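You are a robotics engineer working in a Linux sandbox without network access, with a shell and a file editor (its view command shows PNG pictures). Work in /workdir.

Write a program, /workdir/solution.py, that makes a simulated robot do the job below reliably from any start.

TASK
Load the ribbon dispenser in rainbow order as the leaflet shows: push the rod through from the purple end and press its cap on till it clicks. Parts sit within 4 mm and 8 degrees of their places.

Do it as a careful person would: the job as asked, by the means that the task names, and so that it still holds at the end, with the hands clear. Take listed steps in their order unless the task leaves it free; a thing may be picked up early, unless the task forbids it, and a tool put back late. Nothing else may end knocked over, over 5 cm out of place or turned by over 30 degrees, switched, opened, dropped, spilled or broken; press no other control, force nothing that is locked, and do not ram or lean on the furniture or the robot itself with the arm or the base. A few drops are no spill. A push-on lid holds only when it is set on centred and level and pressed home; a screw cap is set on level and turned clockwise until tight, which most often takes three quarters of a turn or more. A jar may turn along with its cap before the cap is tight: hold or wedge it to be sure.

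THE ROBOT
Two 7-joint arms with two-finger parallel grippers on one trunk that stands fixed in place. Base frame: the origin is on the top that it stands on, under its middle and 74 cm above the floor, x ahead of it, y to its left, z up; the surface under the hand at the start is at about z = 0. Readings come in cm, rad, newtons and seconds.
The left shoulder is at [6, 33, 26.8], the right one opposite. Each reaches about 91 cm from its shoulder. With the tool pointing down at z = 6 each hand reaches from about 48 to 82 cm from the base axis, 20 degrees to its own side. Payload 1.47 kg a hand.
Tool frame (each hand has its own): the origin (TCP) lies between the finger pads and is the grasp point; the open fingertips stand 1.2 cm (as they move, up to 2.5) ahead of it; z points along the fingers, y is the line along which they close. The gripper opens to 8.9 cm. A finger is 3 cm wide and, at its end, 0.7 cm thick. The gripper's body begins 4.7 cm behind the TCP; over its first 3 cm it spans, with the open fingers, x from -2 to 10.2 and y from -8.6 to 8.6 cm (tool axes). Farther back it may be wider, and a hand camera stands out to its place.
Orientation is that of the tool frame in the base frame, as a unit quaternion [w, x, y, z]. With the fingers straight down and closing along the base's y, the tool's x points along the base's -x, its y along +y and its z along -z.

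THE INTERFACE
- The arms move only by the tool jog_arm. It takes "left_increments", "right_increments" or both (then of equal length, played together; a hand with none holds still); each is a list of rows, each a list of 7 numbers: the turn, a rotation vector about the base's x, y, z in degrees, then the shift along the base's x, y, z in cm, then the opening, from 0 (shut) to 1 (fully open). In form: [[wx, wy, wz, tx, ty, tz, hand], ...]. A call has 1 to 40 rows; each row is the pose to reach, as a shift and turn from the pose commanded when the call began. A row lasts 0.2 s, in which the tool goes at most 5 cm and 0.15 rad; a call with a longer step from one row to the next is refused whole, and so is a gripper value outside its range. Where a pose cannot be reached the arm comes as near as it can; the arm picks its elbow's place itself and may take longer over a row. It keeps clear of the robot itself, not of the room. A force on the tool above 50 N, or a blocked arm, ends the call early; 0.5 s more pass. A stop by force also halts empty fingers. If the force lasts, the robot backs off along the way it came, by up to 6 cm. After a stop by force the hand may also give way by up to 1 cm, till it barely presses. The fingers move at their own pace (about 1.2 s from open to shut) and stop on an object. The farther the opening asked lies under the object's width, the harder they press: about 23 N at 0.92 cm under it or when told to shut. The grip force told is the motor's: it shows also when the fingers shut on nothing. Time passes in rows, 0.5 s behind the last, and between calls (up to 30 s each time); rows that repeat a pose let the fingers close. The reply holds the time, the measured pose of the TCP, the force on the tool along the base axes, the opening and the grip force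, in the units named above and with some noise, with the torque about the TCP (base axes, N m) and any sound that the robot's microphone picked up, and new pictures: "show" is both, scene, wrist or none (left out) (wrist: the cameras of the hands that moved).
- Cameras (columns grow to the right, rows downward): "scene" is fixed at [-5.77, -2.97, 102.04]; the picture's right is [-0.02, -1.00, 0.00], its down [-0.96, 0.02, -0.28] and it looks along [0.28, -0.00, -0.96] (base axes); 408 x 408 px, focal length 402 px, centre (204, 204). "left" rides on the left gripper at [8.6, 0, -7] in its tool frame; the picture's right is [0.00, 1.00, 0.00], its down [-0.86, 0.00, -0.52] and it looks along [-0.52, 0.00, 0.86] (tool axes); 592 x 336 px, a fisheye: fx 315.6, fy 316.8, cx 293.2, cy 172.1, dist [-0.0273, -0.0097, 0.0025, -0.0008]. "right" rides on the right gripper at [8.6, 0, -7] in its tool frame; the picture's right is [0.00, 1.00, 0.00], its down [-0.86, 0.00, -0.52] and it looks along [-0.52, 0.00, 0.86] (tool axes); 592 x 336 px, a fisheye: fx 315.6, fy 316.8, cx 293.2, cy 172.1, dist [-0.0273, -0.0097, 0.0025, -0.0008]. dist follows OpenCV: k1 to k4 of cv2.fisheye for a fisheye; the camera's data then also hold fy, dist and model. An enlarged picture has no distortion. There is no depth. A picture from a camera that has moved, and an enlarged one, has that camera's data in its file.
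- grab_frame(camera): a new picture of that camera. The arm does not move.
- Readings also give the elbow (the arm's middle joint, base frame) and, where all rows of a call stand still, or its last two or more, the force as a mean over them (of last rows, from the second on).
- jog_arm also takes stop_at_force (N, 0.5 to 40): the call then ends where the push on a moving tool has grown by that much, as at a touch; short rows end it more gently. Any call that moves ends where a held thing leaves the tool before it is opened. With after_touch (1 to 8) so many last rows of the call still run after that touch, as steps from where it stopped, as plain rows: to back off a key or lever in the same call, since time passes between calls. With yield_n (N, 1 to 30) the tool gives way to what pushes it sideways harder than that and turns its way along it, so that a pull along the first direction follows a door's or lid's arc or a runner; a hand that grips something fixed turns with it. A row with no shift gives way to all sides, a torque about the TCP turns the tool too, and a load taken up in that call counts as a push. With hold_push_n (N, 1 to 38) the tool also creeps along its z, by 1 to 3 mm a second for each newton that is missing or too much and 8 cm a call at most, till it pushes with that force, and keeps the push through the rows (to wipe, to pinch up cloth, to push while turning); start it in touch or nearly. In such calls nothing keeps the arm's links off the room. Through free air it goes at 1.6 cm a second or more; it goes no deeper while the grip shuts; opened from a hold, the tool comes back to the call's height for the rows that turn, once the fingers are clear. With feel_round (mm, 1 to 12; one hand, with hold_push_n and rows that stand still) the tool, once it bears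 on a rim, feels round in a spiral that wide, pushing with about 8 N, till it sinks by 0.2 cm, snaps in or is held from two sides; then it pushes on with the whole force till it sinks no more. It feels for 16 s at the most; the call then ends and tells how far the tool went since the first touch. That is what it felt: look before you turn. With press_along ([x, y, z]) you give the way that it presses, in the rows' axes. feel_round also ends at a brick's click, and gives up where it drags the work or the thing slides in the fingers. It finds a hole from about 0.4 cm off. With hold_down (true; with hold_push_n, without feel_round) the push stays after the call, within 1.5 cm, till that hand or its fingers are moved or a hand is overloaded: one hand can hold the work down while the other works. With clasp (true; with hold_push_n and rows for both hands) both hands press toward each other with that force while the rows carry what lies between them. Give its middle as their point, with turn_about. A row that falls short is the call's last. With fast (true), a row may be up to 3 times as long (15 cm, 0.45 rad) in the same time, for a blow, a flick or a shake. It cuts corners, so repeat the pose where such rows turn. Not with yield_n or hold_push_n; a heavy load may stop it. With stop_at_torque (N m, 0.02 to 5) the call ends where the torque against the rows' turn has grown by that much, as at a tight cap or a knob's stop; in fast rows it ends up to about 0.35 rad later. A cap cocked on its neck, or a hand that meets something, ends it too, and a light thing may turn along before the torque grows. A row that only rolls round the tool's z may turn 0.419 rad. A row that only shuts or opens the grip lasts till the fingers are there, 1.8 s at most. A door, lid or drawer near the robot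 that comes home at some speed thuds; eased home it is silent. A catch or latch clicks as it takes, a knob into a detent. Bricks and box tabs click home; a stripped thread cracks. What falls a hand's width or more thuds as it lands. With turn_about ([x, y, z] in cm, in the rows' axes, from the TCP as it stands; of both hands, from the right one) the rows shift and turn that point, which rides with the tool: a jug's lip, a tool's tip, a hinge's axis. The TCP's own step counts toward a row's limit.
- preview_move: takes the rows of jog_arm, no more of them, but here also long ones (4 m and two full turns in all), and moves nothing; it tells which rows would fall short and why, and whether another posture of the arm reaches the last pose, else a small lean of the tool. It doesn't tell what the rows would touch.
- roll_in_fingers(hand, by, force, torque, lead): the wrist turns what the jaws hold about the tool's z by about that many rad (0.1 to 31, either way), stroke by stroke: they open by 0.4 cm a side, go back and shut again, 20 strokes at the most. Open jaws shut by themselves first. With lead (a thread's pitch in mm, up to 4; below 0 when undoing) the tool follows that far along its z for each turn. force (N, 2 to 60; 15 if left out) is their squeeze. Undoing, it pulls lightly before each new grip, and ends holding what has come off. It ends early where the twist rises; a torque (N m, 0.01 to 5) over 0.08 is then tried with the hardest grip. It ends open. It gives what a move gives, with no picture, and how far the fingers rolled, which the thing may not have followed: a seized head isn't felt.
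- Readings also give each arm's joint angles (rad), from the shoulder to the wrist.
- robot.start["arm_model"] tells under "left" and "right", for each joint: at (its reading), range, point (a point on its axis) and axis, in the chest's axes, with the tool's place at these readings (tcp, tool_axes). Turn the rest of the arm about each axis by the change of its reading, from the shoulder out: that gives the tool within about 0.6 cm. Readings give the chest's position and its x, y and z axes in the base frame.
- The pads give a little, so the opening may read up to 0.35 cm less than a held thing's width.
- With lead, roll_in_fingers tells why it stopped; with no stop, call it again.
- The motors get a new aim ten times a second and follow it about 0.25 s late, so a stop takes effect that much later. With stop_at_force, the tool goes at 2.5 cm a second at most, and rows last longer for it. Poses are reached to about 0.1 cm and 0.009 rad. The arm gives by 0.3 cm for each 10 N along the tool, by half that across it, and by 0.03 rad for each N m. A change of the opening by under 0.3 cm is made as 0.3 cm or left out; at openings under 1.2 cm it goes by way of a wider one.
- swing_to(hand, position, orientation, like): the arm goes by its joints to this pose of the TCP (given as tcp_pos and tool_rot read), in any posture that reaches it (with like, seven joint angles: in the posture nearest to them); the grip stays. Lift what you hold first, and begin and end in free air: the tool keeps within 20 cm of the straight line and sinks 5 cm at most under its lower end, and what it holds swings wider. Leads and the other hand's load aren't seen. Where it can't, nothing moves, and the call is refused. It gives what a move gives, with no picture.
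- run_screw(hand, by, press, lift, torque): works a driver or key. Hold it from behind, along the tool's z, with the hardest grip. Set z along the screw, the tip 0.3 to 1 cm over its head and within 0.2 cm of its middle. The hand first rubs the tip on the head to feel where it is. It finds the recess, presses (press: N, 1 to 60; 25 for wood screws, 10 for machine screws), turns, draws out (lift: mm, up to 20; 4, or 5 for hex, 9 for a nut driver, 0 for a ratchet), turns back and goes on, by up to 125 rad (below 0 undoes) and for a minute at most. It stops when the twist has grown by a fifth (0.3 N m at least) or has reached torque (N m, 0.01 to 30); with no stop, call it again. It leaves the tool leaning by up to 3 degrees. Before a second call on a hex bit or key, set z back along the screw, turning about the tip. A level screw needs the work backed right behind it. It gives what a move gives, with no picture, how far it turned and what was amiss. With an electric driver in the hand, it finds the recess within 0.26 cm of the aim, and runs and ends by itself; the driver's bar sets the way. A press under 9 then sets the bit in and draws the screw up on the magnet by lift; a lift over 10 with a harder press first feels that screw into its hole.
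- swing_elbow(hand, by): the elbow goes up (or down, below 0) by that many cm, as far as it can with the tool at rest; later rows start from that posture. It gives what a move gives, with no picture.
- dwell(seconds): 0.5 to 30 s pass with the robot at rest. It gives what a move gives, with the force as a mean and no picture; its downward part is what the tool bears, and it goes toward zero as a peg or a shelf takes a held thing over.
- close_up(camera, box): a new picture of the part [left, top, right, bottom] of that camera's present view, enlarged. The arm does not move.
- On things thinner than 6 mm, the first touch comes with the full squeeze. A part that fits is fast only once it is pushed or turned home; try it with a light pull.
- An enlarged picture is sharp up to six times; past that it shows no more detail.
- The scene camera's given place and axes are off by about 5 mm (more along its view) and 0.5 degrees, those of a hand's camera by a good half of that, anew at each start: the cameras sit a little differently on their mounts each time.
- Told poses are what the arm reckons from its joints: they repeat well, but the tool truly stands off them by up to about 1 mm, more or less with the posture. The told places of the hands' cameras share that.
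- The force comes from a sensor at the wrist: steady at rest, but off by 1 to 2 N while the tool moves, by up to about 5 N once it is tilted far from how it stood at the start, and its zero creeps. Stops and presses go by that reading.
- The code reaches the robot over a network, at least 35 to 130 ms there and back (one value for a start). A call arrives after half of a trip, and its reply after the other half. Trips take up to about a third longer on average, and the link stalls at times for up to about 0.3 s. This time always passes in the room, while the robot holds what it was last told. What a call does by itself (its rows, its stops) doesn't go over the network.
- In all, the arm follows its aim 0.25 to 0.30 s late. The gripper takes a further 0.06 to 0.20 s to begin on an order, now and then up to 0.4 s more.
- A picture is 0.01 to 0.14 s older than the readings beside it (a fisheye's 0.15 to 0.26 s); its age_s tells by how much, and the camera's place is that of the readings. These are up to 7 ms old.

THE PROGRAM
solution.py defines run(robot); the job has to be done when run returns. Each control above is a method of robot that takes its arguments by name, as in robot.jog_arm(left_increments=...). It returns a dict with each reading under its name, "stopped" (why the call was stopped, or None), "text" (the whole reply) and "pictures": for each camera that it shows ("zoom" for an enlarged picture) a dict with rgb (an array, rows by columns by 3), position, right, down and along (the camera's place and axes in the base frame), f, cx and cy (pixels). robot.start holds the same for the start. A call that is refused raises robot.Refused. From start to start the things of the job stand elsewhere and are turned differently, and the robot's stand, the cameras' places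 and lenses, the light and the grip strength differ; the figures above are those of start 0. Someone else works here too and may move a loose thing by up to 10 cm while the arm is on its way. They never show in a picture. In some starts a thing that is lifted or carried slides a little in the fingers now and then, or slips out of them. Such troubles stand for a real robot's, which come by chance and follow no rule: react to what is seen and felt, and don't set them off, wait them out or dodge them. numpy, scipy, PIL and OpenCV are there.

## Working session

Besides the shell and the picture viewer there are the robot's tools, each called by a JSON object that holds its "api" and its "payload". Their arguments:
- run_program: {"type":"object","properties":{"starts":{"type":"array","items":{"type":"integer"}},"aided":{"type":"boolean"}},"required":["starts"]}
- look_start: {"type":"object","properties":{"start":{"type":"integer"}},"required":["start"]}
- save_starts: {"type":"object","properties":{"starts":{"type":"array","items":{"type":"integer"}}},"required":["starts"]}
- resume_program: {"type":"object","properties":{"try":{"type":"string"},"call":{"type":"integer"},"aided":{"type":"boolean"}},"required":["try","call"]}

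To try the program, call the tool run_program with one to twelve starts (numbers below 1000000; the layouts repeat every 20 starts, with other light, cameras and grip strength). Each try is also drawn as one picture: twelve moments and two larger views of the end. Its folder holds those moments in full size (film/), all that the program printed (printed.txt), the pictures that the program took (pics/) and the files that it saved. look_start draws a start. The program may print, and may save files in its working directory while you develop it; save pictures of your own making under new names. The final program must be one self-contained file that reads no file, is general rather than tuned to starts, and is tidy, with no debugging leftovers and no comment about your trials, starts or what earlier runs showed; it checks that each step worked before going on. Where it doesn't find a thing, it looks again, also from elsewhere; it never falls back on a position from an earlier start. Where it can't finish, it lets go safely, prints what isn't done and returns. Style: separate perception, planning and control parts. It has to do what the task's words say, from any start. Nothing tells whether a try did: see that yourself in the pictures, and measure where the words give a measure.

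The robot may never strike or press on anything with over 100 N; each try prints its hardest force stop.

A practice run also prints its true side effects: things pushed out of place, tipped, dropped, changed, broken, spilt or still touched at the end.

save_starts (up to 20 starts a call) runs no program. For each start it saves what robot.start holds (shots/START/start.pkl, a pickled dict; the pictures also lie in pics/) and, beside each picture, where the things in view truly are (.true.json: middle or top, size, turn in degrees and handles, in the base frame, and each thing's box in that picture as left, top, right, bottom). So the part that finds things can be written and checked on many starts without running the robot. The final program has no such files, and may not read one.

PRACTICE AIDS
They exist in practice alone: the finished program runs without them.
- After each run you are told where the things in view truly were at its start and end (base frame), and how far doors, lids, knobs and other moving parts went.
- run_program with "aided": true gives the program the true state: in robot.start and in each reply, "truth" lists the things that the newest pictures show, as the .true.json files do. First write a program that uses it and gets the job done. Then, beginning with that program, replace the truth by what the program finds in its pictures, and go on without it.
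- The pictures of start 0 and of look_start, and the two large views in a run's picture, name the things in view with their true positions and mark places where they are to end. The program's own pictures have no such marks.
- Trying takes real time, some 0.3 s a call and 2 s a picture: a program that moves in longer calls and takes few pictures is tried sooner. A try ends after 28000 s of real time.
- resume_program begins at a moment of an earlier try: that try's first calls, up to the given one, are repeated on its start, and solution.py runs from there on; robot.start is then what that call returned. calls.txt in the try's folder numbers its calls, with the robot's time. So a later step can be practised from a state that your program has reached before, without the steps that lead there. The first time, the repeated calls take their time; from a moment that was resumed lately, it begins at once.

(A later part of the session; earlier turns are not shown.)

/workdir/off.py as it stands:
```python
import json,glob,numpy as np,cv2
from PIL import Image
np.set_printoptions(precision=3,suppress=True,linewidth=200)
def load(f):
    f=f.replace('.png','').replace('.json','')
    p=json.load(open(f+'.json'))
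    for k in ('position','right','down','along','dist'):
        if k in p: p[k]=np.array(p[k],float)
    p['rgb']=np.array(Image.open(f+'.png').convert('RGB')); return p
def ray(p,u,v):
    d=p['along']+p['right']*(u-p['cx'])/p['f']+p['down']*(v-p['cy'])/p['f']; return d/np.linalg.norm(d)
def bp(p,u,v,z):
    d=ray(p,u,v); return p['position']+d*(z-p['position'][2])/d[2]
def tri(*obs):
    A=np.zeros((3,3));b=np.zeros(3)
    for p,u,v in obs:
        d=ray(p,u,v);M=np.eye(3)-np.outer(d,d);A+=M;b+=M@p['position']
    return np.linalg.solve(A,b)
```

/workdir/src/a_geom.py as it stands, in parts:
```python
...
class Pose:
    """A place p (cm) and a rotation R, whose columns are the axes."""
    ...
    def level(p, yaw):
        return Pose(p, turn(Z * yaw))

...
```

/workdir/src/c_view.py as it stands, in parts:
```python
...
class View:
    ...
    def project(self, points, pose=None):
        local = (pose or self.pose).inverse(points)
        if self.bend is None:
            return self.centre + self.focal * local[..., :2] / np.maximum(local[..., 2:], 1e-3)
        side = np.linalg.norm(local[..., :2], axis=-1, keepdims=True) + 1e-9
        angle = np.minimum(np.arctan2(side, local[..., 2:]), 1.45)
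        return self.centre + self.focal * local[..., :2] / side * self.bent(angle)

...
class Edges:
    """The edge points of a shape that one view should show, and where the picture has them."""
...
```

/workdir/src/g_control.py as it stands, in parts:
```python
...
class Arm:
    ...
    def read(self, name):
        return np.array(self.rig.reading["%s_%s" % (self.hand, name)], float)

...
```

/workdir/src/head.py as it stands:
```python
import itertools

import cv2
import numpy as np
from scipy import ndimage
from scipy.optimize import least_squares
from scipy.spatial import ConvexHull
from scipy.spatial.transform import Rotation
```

View /workdir/v/m.png

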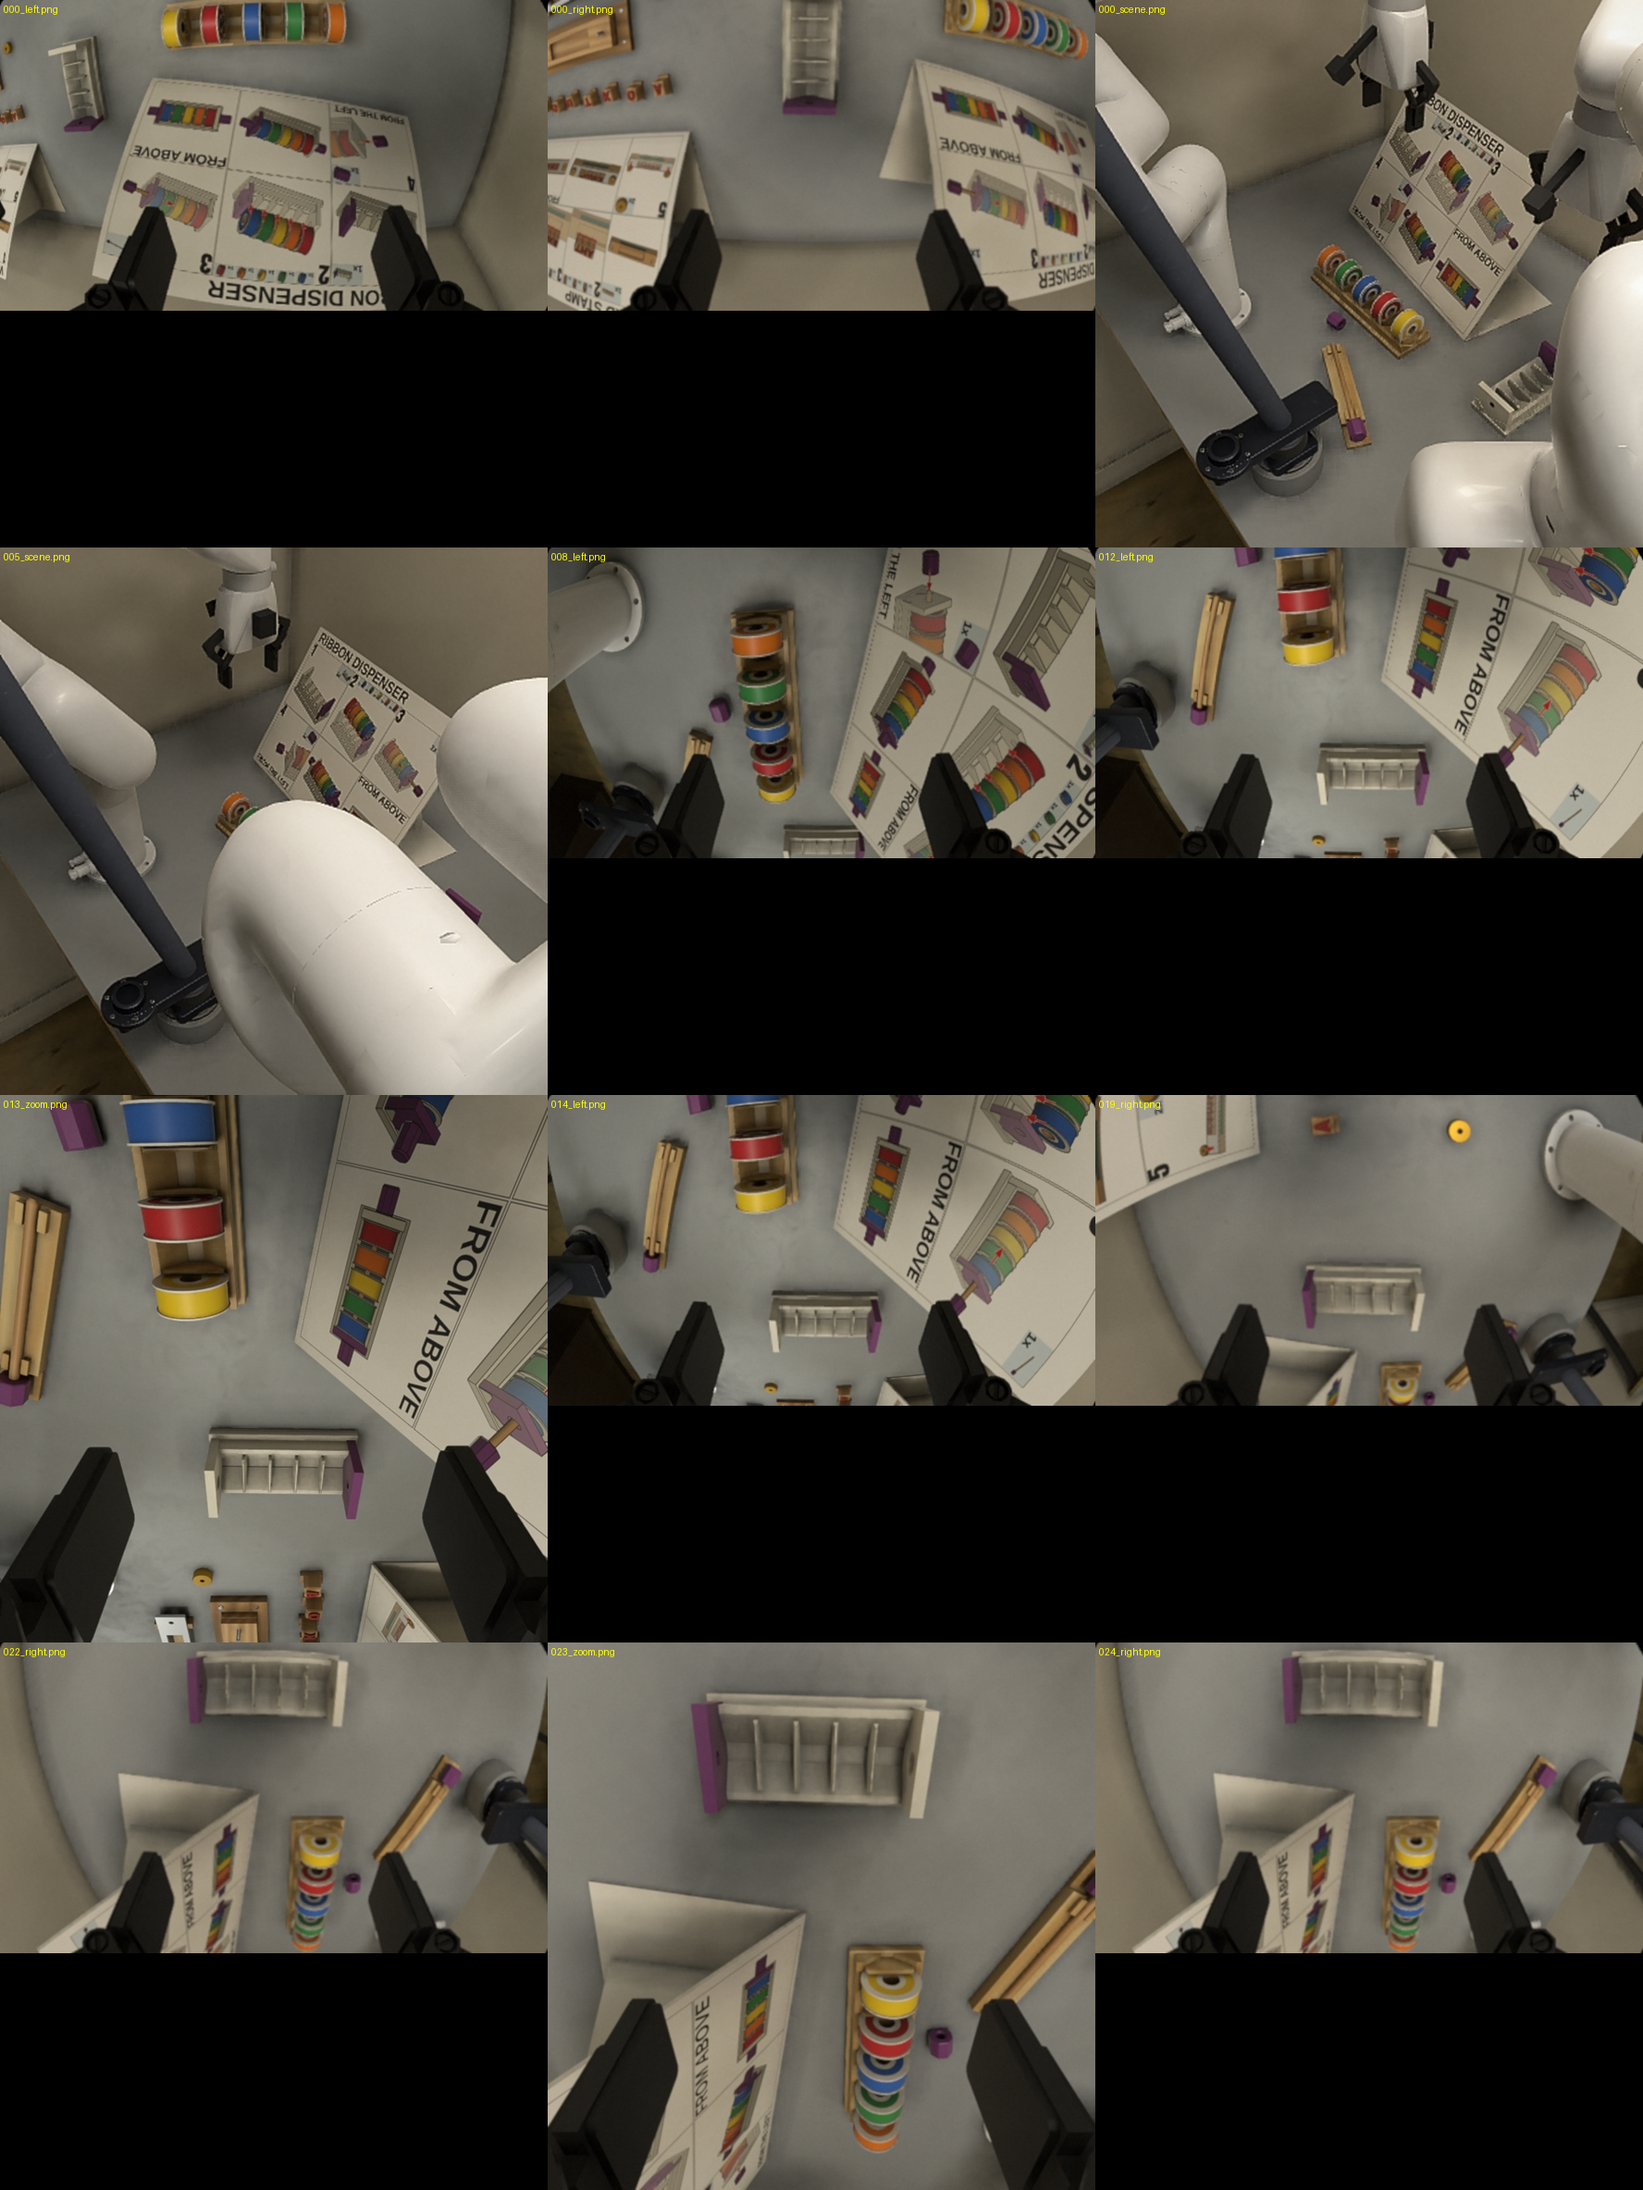

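```bash
cd /workdir; head -c 1200 shots/1/pics/000_left.true.json; ls runs/005_start1 runs/005_start1/pics | head -20
```

```text
{"time_s": 0.0, "things": [{"name": "dispenser cradle", "centre": [34.5, -12.4, 2.9], "size": [15.0, 7.2, 5.8], "yaw": -1.0, "tilt": 0, "foot_top_z": [0.0, 5.8], "box": [41, 32, 129, 146]}, {"name": "red ribbon spool", "centre": [27.8, 12.2, 4.2], "size": [5.3, 5.3, 2.1], "yaw": 1.0, "tilt": 90, "foot_top_z": [1.5, 6.9], "box": [214, 4, 244, 48]}, {"name": "orange ribbon spool", "centre": [27.6, 27.8, 4.2], "size": [5.3, 5.3, 2.1], "yaw": 1.0, "tilt": 90, "foot_top_z": [1.5, 6.9], "box": [347, 2, 376, 47]}, {"name": "yellow ribbon spool", "centre": [27.8, 7.0, 4.2], "size": [5.3, 5.3, 2.1], "yaw": 1.0, "tilt": 90, "foot_top_z": [1.5, 6.9], "box": [170, 7, 206, 54]}, {"name": "green ribbon spool", "centre": [27.7, 22.6, 4.2], "size": [5.3, 5.3, 2.1], "yaw": 1.0, "tilt": 90, "foot_top_z": [1.5, 6.9], "box": [307, 1, 330, 45]}, {"name": "blue ribbon spool", "centre": [27.7, 17.4, 4.2], "size": [5.3, 5.3, 2.1], "yaw": 1.0, "tilt": 90, "foot_top_z": [1.5, 6.9], "box": [261, 2, 283, 46]}, {"name": "wooden rod", "centre": [13.3, 4.7, 2.0], "size": [2.4, 2.4, 18.4], "yaw": 66.0, "tilt": 90, "foot_top_z": [0.8, 3.2], "box": [95, -111, 248, -24]}, {"name": "purple end cap", "centre": [20.9, runs/005_start1:
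calls.txt
film
film.png
pics
printed.txt
solution.py

runs/005_start1/pics:
000_left.json
000_left.png
000_right.json
000_right.png
000_scene.json
000_scene.png
005_scene.json
005_scene.png
008_left.json
008_left.png
012_left.json
```

{"api": "run_program", "payload": {"starts": [3,4,5,6,7,8,9,10,11], "aided": true}}

```text
start 3: the program ran to its end; ended at 40 s after 31 calls; force stops 0; side effects: none; picture: runs/006_start3/film.png
truly, at the start (base frame, cm): dispenser cradle middle [36.7, -25.4, 2.9], turned -141.0 degrees; red ribbon spool middle [33.6, 1.8, 4.2], turned -17.0 degrees; orange ribbon spool middle [38.1, 16.7, 4.2], turned -17.0 degrees; yellow ribbon spool middle [32.1, -3.2, 4.2], turned -17.0 degrees; green ribbon spool middle [36.6, 11.7, 4.2], turned -17.0 degrees; blue ribbon spool middle [35.1, 6.8, 4.2], turned -17.0 degrees; wooden rod middle [14.6, -0.6, 2.0], turned 93.0 degrees; purple end cap middle [24.4, 13.3, 1.2], turned 102.0 degrees; spool rest middle [35.1, 6.8, 1.8], turned -107.0 degrees; leaflet middle [60.4, 2.1, 13.3], turned -95.0 degrees; letter a block middle [43.5, -43.8, 1.4], turned -87.0 degrees; thumb nut middle [29.0, -43.5, 0.6], turned 0.0 degrees; letter o block middle [43.9, -49.0, 1.4], turned -94.0 degrees; rod rest middle [14.6, -1.0, 1.1], turned -87.0 degrees; letter k block middle [43.5, -54.2, 1.4], turned -90.0 degrees
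truly, at the end (base frame, cm): dispenser cradle middle [36.7, -25.4, 2.9], turned -141.0 degrees; red ribbon spool middle [33.6, 1.8, 4.2], turned -17.0 degrees; orange ribbon spool middle [38.1, 16.7, 4.2], turned -17.0 degrees; yellow ribbon spool middle [32.1, -3.2, 4.2], turned -17.0 degrees; green ribbon spool middle [36.6, 11.7, 4.2], turned -17.0 degrees; blue ribbon spool middle [35.1, 6.8, 4.2], turned -17.0 degrees; wooden rod middle [14.6, -0.6, 2.0], turned 93.0 degrees; purple end cap middle [24.4, 13.3, 1.2], turned 102.0 degrees; letter a block middle [43.5, -43.8, 1.4], turned -87.0 degrees; thumb nut middle [29.0, -43.5, 0.6], turned 0.0 degrees; letter o block middle [43.9, -49.0, 1.4], turned -94.0 degrees; letter k block middle [43.5, -54.2, 1.4], turned -90.0 degrees; stamp mount middle [33.5, -62.0, 2.0], turned -90.0 degrees; spool rest middle [35.1, 6.8, 1.8], turned -107.0 degrees; metal frame middle [23.7, -62.0, 1.4], turned -90.0 degrees; frame rest middle [23.7, -62.0, 0.6], turned -90.0 degrees
40.4 t_joint angles: [-0.188, -0.602, 0.017, 2.429, 0.007, 1.314, 1.398]
right_elbow: [-6.1, -30.59, 53.9]
chest position: [0.01, 0.0, 26.82]
chest axes: [[1.0, 0.0, 0.0], [0.0, 1.0, 0.0], [0.0, 0.0, 1.0]]

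start 4: the program ran to its end; ended at 41 s after 31 calls; force stops 0; side effects: none; picture: runs/006_start4/film.png
truly, at the start (base frame, cm): dispenser cradle middle [34.3, 17.6, 2.9], turned -98.0 degrees; red ribbon spool middle [36.7, -10.7, 4.2], turned -3.0 degrees; orange ribbon spool middle [37.5, 4.9, 4.2], turned -3.0 degrees; yellow ribbon spool middle [36.5, -15.9, 4.2], turned -3.0 degrees; green ribbon spool middle [37.2, -0.3, 4.2], turned -3.0 degrees; blue ribbon spool middle [37.0, -5.5, 4.2], turned -3.0 degrees; wooden rod middle [23.8, -0.3, 2.0], turned 90.0 degrees; purple end cap middle [24.6, 21.3, 1.2], turned 91.0 degrees; spool rest middle [37.0, -5.5, 1.8], turned -93.0 degrees; leaflet middle [61.9, 8.1, 13.3], turned -90.0 degrees; rod rest middle [23.8, -0.6, 1.1], turned -90.0 degrees; letter a block middle [43.5, -38.8, 1.4], turned -87.0 degrees; thumb nut middle [29.0, -38.5, 0.6], turned 0.0 degrees; letter o block middle [43.9, -44.0, 1.4], turned -94.0 degrees
truly, at the end (base frame, cm): dispenser cradle middle [34.3, 17.6, 2.9], turned -98.0 degrees; red ribbon spool middle [36.7, -10.7, 4.2], turned -3.0 degrees; orange ribbon spool middle [37.5, 4.9, 4.2], turned -3.0 degrees; yellow ribbon spool middle [36.5, -15.9, 4.2], turned -3.0 degrees; green ribbon spool middle [37.2, -0.3, 4.2], turned -3.0 degrees; blue ribbon spool middle [37.0, -5.5, 4.2], turned -3.0 degrees; wooden rod middle [23.8, -0.3, 2.0], turned 90.0 degrees; purple end cap middle [24.6, 21.3, 1.2], turned 91.0 degrees; letter a block middle [43.5, -38.8, 1.4], turned -87.0 degrees; thumb nut middle [29.0, -38.5, 0.6], turned 0.0 degrees; letter o block middle [43.9, -44.0, 1.4], turned -94.0 degrees; letter k block middle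 [43.5, -49.2, 1.4], turned -90.0 degrees; stamp mount middle [33.5, -57.0, 2.0], turned -90.0 degrees; metal frame middle [23.7, -57.0, 1.4], turned -90.0 degrees; frame rest middle [23.7, -57.0, 0.6], turned -90.0 degrees; leaflet middle [60.9, -57.0, 13.3], turned -90.0 degrees
41.3 ht_joint angles: [-0.176, -0.602, 0.01, 2.431, 0.007, 1.312, 1.4]
right_elbow: [-6.1, -30.79, 53.9]
chest position: [-0.01, -0.02, 26.8]
chest axes: [[1.0, 0.0, 0.0], [0.0, 1.0, 0.0], [0.0, 0.0, 1.0]]

start 5: the program ran to its end; ended at 51 s after 41 calls; force stops 0; side effects: none; picture: runs/006_start5/film.png
truly, at the start (base frame, cm): dispenser cradle middle [34.5, 8.9, 2.9], turned 83.0 degrees; red ribbon spool middle [46.7, 1.4, 4.2], turned 3.0 degrees; orange ribbon spool middle [45.9, 17.0, 4.2], turned 3.0 degrees; yellow ribbon spool middle [47.0, -3.8, 4.2], turned 3.0 degrees; green ribbon spool middle [46.2, 11.8, 4.2], turned 3.0 degrees; blue ribbon spool middle [46.5, 6.6, 4.2], turned 3.0 degrees; wooden rod middle [16.6, 6.8, 2.0], turned 50.0 degrees; purple end cap middle [26.8, 6.8, 1.2], turned 85.0 degrees; leaflet middle [62.9, 2.1, 13.3], turned -91.0 degrees; spool rest middle [46.5, 6.6, 1.8], turned -87.0 degrees; rod rest middle [16.4, 6.5, 1.1], turned -130.0 degrees; letter a block middle [43.5, -38.8, 1.4], turned -87.0 degrees; thumb nut middle [29.0, -38.5, 0.6], turned 0.0 degrees
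truly, at the end (base frame, cm): dispenser cradle middle [34.5, 8.9, 2.9], turned 83.0 degrees; red ribbon spool middle [46.7, 1.4, 4.2], turned 3.0 degrees; orange ribbon spool middle [45.9, 17.0, 4.2], turned 3.0 degrees; yellow ribbon spool middle [47.0, -3.8, 4.2], turned 3.0 degrees; green ribbon spool middle [46.2, 11.8, 4.2], turned 3.0 degrees; blue ribbon spool middle [46.5, 6.6, 4.2], turned 3.0 degrees; wooden rod middle [16.6, 6.8, 2.0], turned 50.0 degrees; purple end cap middle [26.8, 6.8, 1.2], turned 85.0 degrees; letter a block middle [43.5, -38.8, 1.4], turned -87.0 degrees; thumb nut middle [29.0, -38.5, 0.6], turned 0.0 degrees; letter o block middle [43.9, -44.0, 1.4], turned -94.0 degrees; letter k block middle [43.5, -49.2, 1.4], turned -90.0 degrees; stamp mount middle [33.5, -57.0, 2.0], turned -90.0 degrees; metal frame middle [23.7, -57.0, 1.4], turned -90.0 degrees; frame rest middle [23.7, -57.0, 0.6], turned -90.0 degrees; leaflet middle [60.9, -57.0, 13.3], turned -90.0 degrees
right [34.50 5.90 17.00] heading -90.0 slope 0.0 None [0.94 0.11 0.   2.09 0.   0.95 2.51] [ 0.79  0.11  0.16  2.09 -0.02  0.95  2.52] [ 11.31 -26.49  55.39]
51.3 ngles: [-0.169, -0.602, 0.003, 2.431, 0.002, 1.314, 1.403]
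right_elbow: [-6.1, -30.89, 53.91]
chest position: [0.01, -0.0, 26.81]
chest axes: [[1.0, -0.0001, 0.0], [0.0001, 1.0, 0.0], [0.0, 0.0, 1.0]]

start 6: the program ran to its end; ended at 52 s after 41 calls; force stops 0; side effects: none; picture: runs/006_start6/film.png
truly, at the start (base frame, cm): dispenser cradle middle [29.6, 2.1, 2.9], turned 88.0 degrees; red ribbon spool middle [39.2, 4.2, 4.2], turned -4.0 degrees; orange ribbon spool middle [40.2, 19.7, 4.2], turned -4.0 degrees; yellow ribbon spool middle [38.8, -1.0, 4.2], turned -4.0 degrees; green ribbon spool middle [39.9, 14.5, 4.2], turned -4.0 degrees; blue ribbon spool middle [39.5, 9.3, 4.2], turned -4.0 degrees; wooden rod middle [17.0, 4.7, 2.0], turned 57.0 degrees; purple end cap middle [19.0, 20.1, 1.2], turned 102.0 degrees; leaflet middle [57.3, 7.9, 13.3], turned -93.0 degrees; spool rest middle [39.5, 9.3, 1.8], turned -94.0 degrees; rod rest middle [16.8, 4.4, 1.1], turned -123.0 degrees
truly, at the end (base frame, cm): dispenser cradle middle [29.6, 2.1, 2.9], turned 88.0 degrees; red ribbon spool middle [39.2, 4.2, 4.2], turned -4.0 degrees; orange ribbon spool middle [40.2, 19.7, 4.2], turned -4.0 degrees; yellow ribbon spool middle [38.8, -1.0, 4.2], turned -4.0 degrees; green ribbon spool middle [39.9, 14.5, 4.2], turned -4.0 degrees; blue ribbon spool middle [39.5, 9.3, 4.2], turned -4.0 degrees; wooden rod middle [17.0, 4.7, 2.0], turned 57.0 degrees; purple end cap middle [19.0, 20.1, 1.2], turned 102.0 degrees; letter a block middle [38.5, -38.8, 1.4], turned -87.0 degrees; letter o block middle [38.9, -44.0, 1.4], turned -94.0 degrees; letter k block middle [38.5, -49.2, 1.4], turned -90.0 degrees; thumb nut middle [24.0, -38.5, 0.6], turned 0.0 degrees; leaflet middle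 [55.9, -57.0, 13.3], turned -90.0 degrees; stamp mount middle [28.5, -57.0, 2.0], turned -90.0 degrees; spool rest middle [39.5, 9.3, 1.8], turned -94.0 degrees; metal frame middle [18.7, -57.0, 1.4], turned -90.0 degrees
52.1 t angles: [-0.168, -0.6, 0.002, 2.429, 0.002, 1.314, 1.403]
right_elbow: [-6.11, -30.9, 53.92]
chest position: [-0.01, 0.0, 26.8]
chest axes: [[1.0, -0.0001, 0.0], [0.0001, 1.0, 0.0], [0.0, 0.0, 1.0]]

start 7: the program ran to its end; ended at 41 s after 31 calls; force stops 0; side effects: none; picture: runs/006_start7/film.png
truly, at the start (base frame, cm): dispenser cradle middle [38.0, -17.8, 2.9], turned -15.0 degrees; red ribbon spool middle [40.0, 8.0, 4.2], turned -15.0 degrees; orange ribbon spool middle [44.0, 23.1, 4.2], turned -15.0 degrees; yellow ribbon spool middle [38.6, 3.0, 4.2], turned -15.0 degrees; green ribbon spool middle [42.7, 18.1, 4.2], turned -15.0 degrees; blue ribbon spool middle [41.3, 13.0, 4.2], turned -15.0 degrees; wooden rod middle [24.7, 3.1, 2.0], turned 56.0 degrees; purple end cap middle [31.2, 15.5, 1.2], turned 83.0 degrees; spool rest middle [41.3, 13.0, 1.8], turned -105.0 degrees; letter a block middle [43.5, -38.8, 1.4], turned -87.0 degrees; thumb nut middle [29.0, -38.5, 0.6], turned 0.0 degrees; letter o block middle [43.9, -44.0, 1.4], turned -94.0 degrees; leaflet middle [62.4, 2.2, 13.3], turned -89.0 degrees; rod rest middle [24.5, 2.8, 1.1], turned -124.0 degrees; letter k block middle [43.5, -49.2, 1.4], turned -90.0 degrees
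truly, at the end (base frame, cm): dispenser cradle middle [38.0, -17.8, 2.9], turned -15.0 degrees; red ribbon spool middle [40.0, 8.0, 4.2], turned -15.0 degrees; orange ribbon spool middle [44.0, 23.1, 4.2], turned -15.0 degrees; yellow ribbon spool middle [38.6, 3.0, 4.2], turned -15.0 degrees; green ribbon spool middle [42.7, 18.1, 4.2], turned -15.0 degrees; blue ribbon spool middle [41.3, 13.0, 4.2], turned -15.0 degrees; wooden rod middle [24.7, 3.1, 2.0], turned 56.0 degrees; purple end cap middle [31.2, 15.5, 1.2], turned 83.0 degrees; letter a block middle [43.5, -38.8, 1.4], turned -87.0 degrees; thumb nut middle [29.0, -38.5, 0.6], turned 0.0 degrees; letter o block middle [43.9, -44.0, 1.4], turned -94.0 degrees; letter k block middle [43.5, -49.2, 1.4], turned -90.0 degrees; stamp mount middle [33.5, -57.0, 2.0], turned -90.0 degrees; spool rest middle [41.3, 13.0, 1.8], turned -105.0 degrees; metal frame middle [23.7, -57.0, 1.4], turned -90.0 degrees; frame rest middle [23.7, -57.0, 0.6], turned -90.0 degrees
40.5 oint angles: [-0.195, -0.597, 0.023, 2.426, 0.016, 1.318, 1.393]
right_elbow: [-5.91, -30.51, 54.0]
chest position: [-0.01, -0.0, 26.81]
chest axes: [[1.0, 0.0, 0.0], [0.0, 1.0, 0.0], [0.0, 0.0, 1.0]]

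start 8: the program ran to its end; ended at 56 s after 41 calls; force stops 0; side effects: none; picture: runs/006_start8/film.png
truly, at the start (base frame, cm): dispenser cradle middle [33.3, 7.2, 2.9], turned -90.0 degrees; red ribbon spool middle [45.0, -5.9, 4.2], turned 2.0 degrees; orange ribbon spool middle [44.4, 9.7, 4.2], turned 2.0 degrees; yellow ribbon spool middle [45.2, -11.1, 4.2], turned 2.0 degrees; green ribbon spool middle [44.6, 4.5, 4.2], turned 2.0 degrees; blue ribbon spool middle [44.8, -0.7, 4.2], turned 2.0 degrees; wooden rod middle [32.6, -13.2, 2.0], turned 86.0 degrees; purple end cap middle [30.2, 24.2, 1.2], turned 101.0 degrees; rod rest middle [32.5, -13.6, 1.1], turned -94.0 degrees; spool rest middle [44.8, -0.7, 1.8], turned -88.0 degrees; leaflet middle [60.8, 3.4, 13.3], turned -89.0 degrees; letter a block middle [43.5, -38.8, 1.4], turned -87.0 degrees; thumb nut middle [29.0, -38.5, 0.6], turned 0.0 degrees; letter o block middle [43.9, -44.0, 1.4], turned -94.0 degrees
truly, at the end (base frame, cm): dispenser cradle middle [33.3, 7.2, 2.9], turned -90.0 degrees; red ribbon spool middle [45.0, -5.9, 4.2], turned 2.0 degrees; orange ribbon spool middle [44.4, 9.7, 4.2], turned 2.0 degrees; yellow ribbon spool middle [45.2, -11.1, 4.2], turned 2.0 degrees; green ribbon spool middle [44.6, 4.5, 4.2], turned 2.0 degrees; blue ribbon spool middle [44.8, -0.7, 4.2], turned 2.0 degrees; wooden rod middle [32.6, -13.2, 2.0], turned 86.0 degrees; purple end cap middle [30.2, 24.2, 1.2], turned 101.0 degrees; letter a block middle [43.5, -38.8, 1.4], turned -87.0 degrees; thumb nut middle [29.0, -38.5, 0.6], turned 0.0 degrees; letter o block middle [43.9, -44.0, 1.4], turned -94.0 degrees; letter k block middle [43.5, -49.2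, 1.4], turned -90.0 degrees; stamp mount middle [33.5, -57.0, 2.0], turned -90.0 degrees; metal frame middle [23.7, -57.0, 1.4], turned -90.0 degrees; frame rest middle [23.7, -57.0, 0.6], turned -90.0 degrees; leaflet middle [60.9, -57.0, 13.3], turned -90.0 degrees
right [33.30 4.20 17.00] heading -90.0 slope 0.0 None [0.94 0.04 0.   2.17 0.   0.93 2.51] [ 0.83  0.04  0.1   2.17 -0.01  0.93  2.52] [  9.89 -27.91  55.9 ]
56.1 _joint angles: [-0.173, -0.604, 0.009, 2.435, 0.003, 1.309, 1.4]
right_elbow: [-6.11, -30.78, 53.91]
chest position: [0.02, -0.0, 26.79]
chest axes: [[1.0, 0.0, 0.0], [0.0, 1.0, 0.0], [0.0, 0.0, 1.0]]

start 9: the program ran to its end; ended at 41 s after 31 calls; force stops 0; side effects: none; picture: runs/006_start9/film.png
truly, at the start (base frame, cm): dispenser cradle middle [26.2, -17.7, 2.9], turned 122.0 degrees; red ribbon spool middle [26.9, 15.2, 4.2], turned -4.0 degrees; orange ribbon spool middle [28.0, 30.8, 4.2], turned -4.0 degrees; yellow ribbon spool middle [26.5, 10.0, 4.2], turned -4.0 degrees; green ribbon spool middle [27.6, 25.6, 4.2], turned -4.0 degrees; blue ribbon spool middle [27.2, 20.4, 4.2], turned -4.0 degrees; wooden rod middle [16.4, 5.0, 2.0], turned 84.0 degrees; purple end cap middle [13.8, 24.8, 1.2], turned 73.0 degrees; leaflet middle [51.2, 11.8, 13.3], turned -85.0 degrees; spool rest middle [27.2, 20.4, 1.8], turned -94.0 degrees; letter a block middle [33.5, -33.8, 1.4], turned -87.0 degrees; letter o block middle [33.9, -39.0, 1.4], turned -94.0 degrees; rod rest middle [16.4, 4.7, 1.1], turned -96.0 degrees; thumb nut middle [19.0, -33.5, 0.6], turned 0.0 degrees; letter k block middle [33.5, -44.2, 1.4], turned -90.0 degrees
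truly, at the end (base frame, cm): dispenser cradle middle [26.2, -17.7, 2.9], turned 122.0 degrees; red ribbon spool middle [26.9, 15.2, 4.2], turned -4.0 degrees; orange ribbon spool middle [28.0, 30.8, 4.2], turned -4.0 degrees; yellow ribbon spool middle [26.5, 10.0, 4.2], turned -4.0 degrees; green ribbon spool middle [27.6, 25.6, 4.2], turned -4.0 degrees; blue ribbon spool middle [27.2, 20.4, 4.2], turned -4.0 degrees; wooden rod middle [16.4, 5.0, 2.0], turned 84.0 degrees; purple end cap middle [13.8, 24.8, 1.2], turned 73.0 degrees; letter o block middle [33.9, -39.0, 1.4], turned -94.0 degrees; letter a block middle [33.5, -33.8, 1.4], turned -87.0 degrees; letter k block middle [33.5, -44.2, 1.4], turned -90.0 degrees; leaflet middle [50.9, -52.0, 13.3], turned -90.0 degrees; spool rest middle [27.2, 20.4, 1.8], turned -94.0 degrees; thumb nut middle [19.0, -33.5, 0.6], turned 0.0 degrees; leaflet middle [51.2, 11.8, 13.3], turned -85.0 degrees; stamp mount middle [23.5, -52.0, 2.0], turned -90.0 degrees
41.3 joint angles: [-0.188, -0.604, 0.016, 2.433, 0.012, 1.312, 1.398]
right_elbow: [-6.09, -30.6, 53.88]
chest position: [0.01, -0.0, 26.82]
chest axes: [[1.0, 0.0, 0.0], [0.0, 1.0, 0.0], [0.0, 0.0, 1.0]]

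start 10: the program ran to its end; ended at 54 s after 41 calls; force stops 0; side effects: none; picture: runs/006_start10/film.png
truly, at the start (base frame, cm): dispenser cradle middle [21.7, 10.2, 2.9], turned 178.0 degrees; red ribbon spool middle [34.2, -14.7, 4.2], turned -12.0 degrees; orange ribbon spool middle [37.4, 0.6, 4.2], turned -12.0 degrees; yellow ribbon spool middle [33.1, -19.8, 4.2], turned -12.0 degrees; green ribbon spool middle [36.3, -4.5, 4.2], turned -12.0 degrees; blue ribbon spool middle [35.3, -9.6, 4.2], turned -12.0 degrees; wooden rod middle [22.0, -7.7, 2.0], turned 106.0 degrees; purple end cap middle [20.3, 20.4, 1.2], turned 96.0 degrees; spool rest middle [35.2, -9.6, 1.8], turned -102.0 degrees; leaflet middle [59.1, 12.0, 13.3], turned -94.0 degrees; rod rest middle [22.1, -8.0, 1.1], turned -74.0 degrees; letter a block middle [43.5, -38.8, 1.4], turned -87.0 degrees; thumb nut middle [29.0, -38.5, 0.6], turned 0.0 degrees; letter o block middle [43.9, -44.0, 1.4], turned -94.0 degrees
truly, at the end (base frame, cm): dispenser cradle middle [21.7, 10.2, 2.9], turned 178.0 degrees; red ribbon spool middle [34.2, -14.7, 4.2], turned -12.0 degrees; orange ribbon spool middle [37.4, 0.6, 4.2], turned -12.0 degrees; yellow ribbon spool middle [33.1, -19.8, 4.2], turned -12.0 degrees; green ribbon spool middle [36.3, -4.5, 4.2], turned -12.0 degrees; blue ribbon spool middle [35.3, -9.6, 4.2], turned -12.0 degrees; wooden rod middle [22.0, -7.7, 2.0], turned 106.0 degrees; purple end cap middle [20.3, 20.4, 1.2], turned 96.0 degrees; letter a block middle [43.5, -38.8, 1.4], turned -87.0 degrees; thumb nut middle [29.0, -38.5, 0.6], turned 0.0 degrees; letter o block middle [43.9, -44.0, 1.4], turned -94.0 degrees; letter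 k block middle [43.5, -49.2, 1.4], turned -90.0 degrees; stamp mount middle [33.5, -57.0, 2.0], turned -90.0 degrees; metal frame middle [23.7, -57.0, 1.4], turned -90.0 degrees; frame rest middle [23.7, -57.0, 0.6], turned -90.0 degrees; leaflet middle [60.9, -57.0, 13.3], turned -90.0 degrees
54.3 nt angles: [-0.178, -0.606, 0.009, 2.433, 0.005, 1.312, 1.4]
right_elbow: [-6.21, -30.8, 53.91]
chest position: [0.02, 0.0, 26.8]
chest axes: [[1.0, -0.0001, 0.0], [0.0001, 1.0, 0.0], [0.0, 0.0, 1.0]]

start 11: the program ran to its end; ended at 59 s after 41 calls; force stops 0; side effects: none; picture: runs/006_start11/film.png
truly, at the start (base frame, cm): dispenser cradle middle [33.5, -8.7, 2.9], turned -72.0 degrees; red ribbon spool middle [44.9, -2.4, 4.2], turned -3.0 degrees; orange ribbon spool middle [45.8, 13.2, 4.2], turned -3.0 degrees; yellow ribbon spool middle [44.7, -7.6, 4.2], turned -3.0 degrees; green ribbon spool middle [45.5, 8.0, 4.2], turned -3.0 degrees; blue ribbon spool middle [45.2, 2.8, 4.2], turned -3.0 degrees; wooden rod middle [17.8, -2.2, 2.0], turned 77.0 degrees; purple end cap middle [31.9, 15.8, 1.2], turned 117.0 degrees; spool rest middle [45.2, 2.8, 1.8], turned -93.0 degrees; letter a block middle [43.5, -43.8, 1.4], turned -87.0 degrees; leaflet middle [62.2, 1.4, 13.3], turned -92.0 degrees; thumb nut middle [29.0, -43.5, 0.6], turned 0.0 degrees; letter o block middle [43.9, -49.0, 1.4], turned -94.0 degrees; rod rest middle [17.7, -2.5, 1.1], turned -103.0 degrees; letter k block middle [43.5, -54.2, 1.4], turned -90.0 degrees
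truly, at the end (base frame, cm): dispenser cradle middle [33.5, -8.7, 2.9], turned -72.0 degrees; red ribbon spool middle [44.9, -2.4, 4.2], turned -3.0 degrees; orange ribbon spool middle [45.8, 13.2, 4.2], turned -3.0 degrees; yellow ribbon spool middle [44.7, -7.6, 4.2], turned -3.0 degrees; green ribbon spool middle [45.5, 8.0, 4.2], turned -3.0 degrees; blue ribbon spool middle [45.2, 2.8, 4.2], turned -3.0 degrees; wooden rod middle [17.8, -2.2, 2.0], turned 77.0 degrees; purple end cap middle [31.9, 15.8, 1.2], turned 117.0 degrees; letter a block middle [43.5, -43.8, 1.4], turned -87.0 degrees; thumb nut middle [29.0, -43.5, 0.6], turned 0.0 degrees; letter o block middle [43.9, -49.0, 1.4], turned -94.0 degrees; letter k block middle [43.5, -54.2, 1.4], turned -90.0 degrees; stamp mount middle [33.5, -62.0, 2.0], turned -90.0 degrees; metal frame middle [23.7, -62.0, 1.4], turned -90.0 degrees; frame rest middle [23.7, -62.0, 0.6], turned -90.0 degrees; leaflet middle [60.9, -62.0, 13.3], turned -90.0 degrees
left [33.50 -5.70 17.00] heading 90.0 slope 0.0 None [ 0.95  0.08  0.    2.12 -0.    0.94  2.52] [ 0.82  0.08  0.14  2.12 -0.02  0.94  2.53] [10.69 27.   55.59]
58.5 es: [-0.183, -0.602, 0.012, 2.429, 0.009, 1.312, 1.398]
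right_elbow: [-6.09, -30.68, 53.91]
chest position: [-0.02, -0.01, 26.79]
chest axes: [[1.0, -0.0001, 0.0], [0.0001, 1.0, 0.0], [0.0, 0.0, 1.0]]
```

```bash
cd /workdir; cat dimfit.py | head -80; cat > dev.py <<'E'
import glob,re,sys,json,pickle,time
from off import load
SRC=[f for f in ['src/head.py']+sorted(glob.glob('src/?_*.py'))]
for f in SRC: exec(compile(open(f).read(),f,'exec'))
from PIL import Image
np.set_printoptions(precision=3,suppress=True,linewidth=200)
def truth(k):
    T={}
    for f in glob.glob('shots/%d/pics/*.true.json'%k):
        for t in json.load(open(f))['things']:
            if t['name']=='leaflet' and t['centre'][1]<-30: continue
            T[t['name']]=t
    P={}
    for n,t in T.items():
        c=np.array(t['centre']); y=np.radians(t['yaw'])
        if n=='dispenser cradle': P['cradle']=Pose.level([c[0],c[1],0],y)
        elif 'ribbon spool' in n: P[n.split()[0]]=Pose.level([c[0],c[1],4.22],y+np.pi/2)
        elif n=='wooden rod': P['rod']=Pose.level(c-7.9*np.array([np.cos(y),np.sin(y),0]),y)
        elif n=='purple end cap': P['cap']=Pose.level(c,y+np.pi)
    return P,T
def overlay(view,bodies,scale=1,edges=()):
    im=np.ascontiguousarray(cv2.resize(np.clip(view.rgb*min(3,170/np.percentile(view.rgb,90)),0,255).astype(np.uint8),None,fx=scale,fy=scale,interpolation=cv2.INTER_CUBIC))
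    for i,(shape,pose) in enumerate(bodies):
        e=Edges(view,shape,pose,[b for j,b in enumerate(bodies) if j!=i],1,False)
        for p in view.project(pose(e.points)): cv2.circle(im,tuple(np.round((p+0.5)*scale-0.5).astype(int).tolist()),1 if scale>1 else 0,(0,255,255),-1)
    for e in edges:
        for p,w in zip(e.found,e.weight):
            if w>0.2: cv2.circle(im,tuple(np.round((p+0.5)*scale-0.5).astype(int).tolist()),0,(255,0,0),-1)
    return im
def sheet(ims,cols,out='v/m.png'):
    H=max(i.shape[0] for i in ims); W=max(i.shape[1] for i in ims); rows=-(-len(ims)//cols)
    S=np.zeros((rows*H,cols*W,3),np.uint8)
    for k,i in enumerate(ims): S[k//cols*H:k//cols*H+i.shape[0],k%cols*W:k%cols*W+i.shape[1]]=i
    Image.fromarray(S).save(out)
def rundir(k,runs=('005','006','007')):
    for r in runs:
        g=glob.glob('runs/%s_start%d'%(r,k))
        if g: return g[0]
E
cat runs/005_start1/pics/013_zoom.json; python3 -c "
from PIL import Image;import numpy as np
a=np.array(Image.open('runs/006_start8/pics/013_zoom.png').convert('RGB')).astype(float)
b=(255*(a/255)**0.45).astype(np.uint8)[330:]
Image.fromarray(b).resize((1776,786),Image.BICUBIC).save('v/m.png')"
```

```text
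import sys,types
exec(open('src/head.py').read()+open('src/a_geom.py').read()+open('src/c_view.py').read())
from off import load
import glob
from PIL import Image, ImageDraw
def draw(view,E,pose,name,scale=1):
    im=Image.fromarray(view.rgb.astype(np.uint8)).resize(tuple(view.size*scale),Image.LANCZOS); d=ImageDraw.Draw(im)
    if len(E.points):
        uv=(view.project(pose(E.points))+0.5)*scale; r=E.misfit(pose)
        for (u,v),w,e in zip(uv,E.weight,r):
            d.ellipse([u-1,v-1,u+1,v+1],fill=(0,255,0) if w>0.1 and abs(e)<1 else (255,255,0) if w>0.1 else (255,0,0))
    im.save(name)

def dimfit(build,dims,pose,views,mount,free,reaches,spread,fitmount=True,others=lambda v:[],tag='d',pv=(0.05,0.002),show=True):
    keys=[k for k in dims if k in free]
    for v in views:
        if not hasattr(v,'own'): v.own=np.zeros(6); v.mount=Mount(1,1); v.mount.error=mount.error.copy()
    for reach,po in reaches:
        sh=build(dims); Es=[Edges(v,sh,pose,others(v),reach,po) for v in views]
        W=[];k0=0
        for s in sh.solids:
            if s.traced:
                for a,b,_,_ in s.edges:
                    n=max(1,round(np.linalg.norm(s.corners[b]-s.corners[a])/0.3))
                    W+=[(k0+a,k0+b,(k+.5)/n) for k in range(n)]
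            k0+=len(s.corners)
        W=np.array(W); ia,ib,fr=W[:,0].astype(int),W[:,1].astype(int),W[:,2:]
        D=[]
        for k in keys:
            dc=(build({**dims,k:dims[k]+0.01}).corners-sh.corners)/0.01; D.append(dc[ia]*(1-fr)+dc[ib]*fr)
        D=np.array(D).reshape(len(keys),len(W),3); base=[E.points.copy() for E in Es]; nk=len(keys); N=12+nk+6*len(views)
        sp=np.r_[spread,mount.spread*(1 if fitmount else 1e-5),[0.05]*nk,([pv[0]]*3+[pv[1]]*3)*len(views)]
        mean=np.r_[np.zeros(6),-mount.error*fitmount,np.zeros(nk),-np.concatenate([v.own for v in views])]
        x=np.zeros(N); sc=max(0.7,reach/3)
        def one(i,x):
            E=Es[i]; E.points=base[i]+np.tensordot(x[12:12+nk],D[:,E.index],1)
            return E.misfit(pose.nudged(x[:6]),E.view.told.nudged(mount.error+x[6:12]+E.view.own+x[12+nk+6*i:18+nk+6*i]))
        for it in range(3):
            H=np.diag(sp**-2.);g=sp**-2.*(x-mean); rs=[]
            for i,E in enumerate(Es):
                if not len(E.points): continue
                idx=np.r_[0:12+nk,12+nk+6*i:18+nk+6*i]; r=one(i,x)
                J=np.array([(one(i,x+1e-4*np.eye(N)[k])-r)/1e-4 for k in idx]); w=E.weight/(1+(r/sc)**2)**2/1.5**2
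                H[np.ix_(idx,idx)]+=(J*w)@J.T; g[idx]+=(J*w)@r; rs.append(r[E.weight>0.1])
            x-=np.linalg.solve(H,g)
        for i in range(len(Es)): one(i,x)
        pose=pose.nudged(x[:6]); mount.error=mount.error+x[6:12]
        for i,v in enumerate(views): v.own=v.own+x[12+nk+6*i:18+nk+6*i]; v.mount.error=mount.error+v.own
        dims={**dims,**{k:dims[k]+x[12+i] for i,k in enumerate(keys)}}
    print(pose,'mount',mount.error[:3],np.degrees(mount.error[3:]),'mad',np.median(np.abs(np.concatenate(rs))))
    print({k:round(float(v),3) for k,v in dims.items()})
    if show:
        print(np.array([np.r_[v.own[:3],np.degrees(v.own[3:])] for v in views]))
        for i,(v,E) in enumerate(zip(views,Es)): draw(v,E,pose,f'v/{tag}{i}.png')
    return dims,pose
{"position": [33.93, 16.64, 31.96], "right": [1.0, -0.0007, 0.0011], "down": [-0.0012, -0.8555, 0.5178], "along": [0.0006, -0.5178, -0.8555], "f": 431.2, "cx": 296.3, "cy": 305.1, "age_s": 0.171}
```

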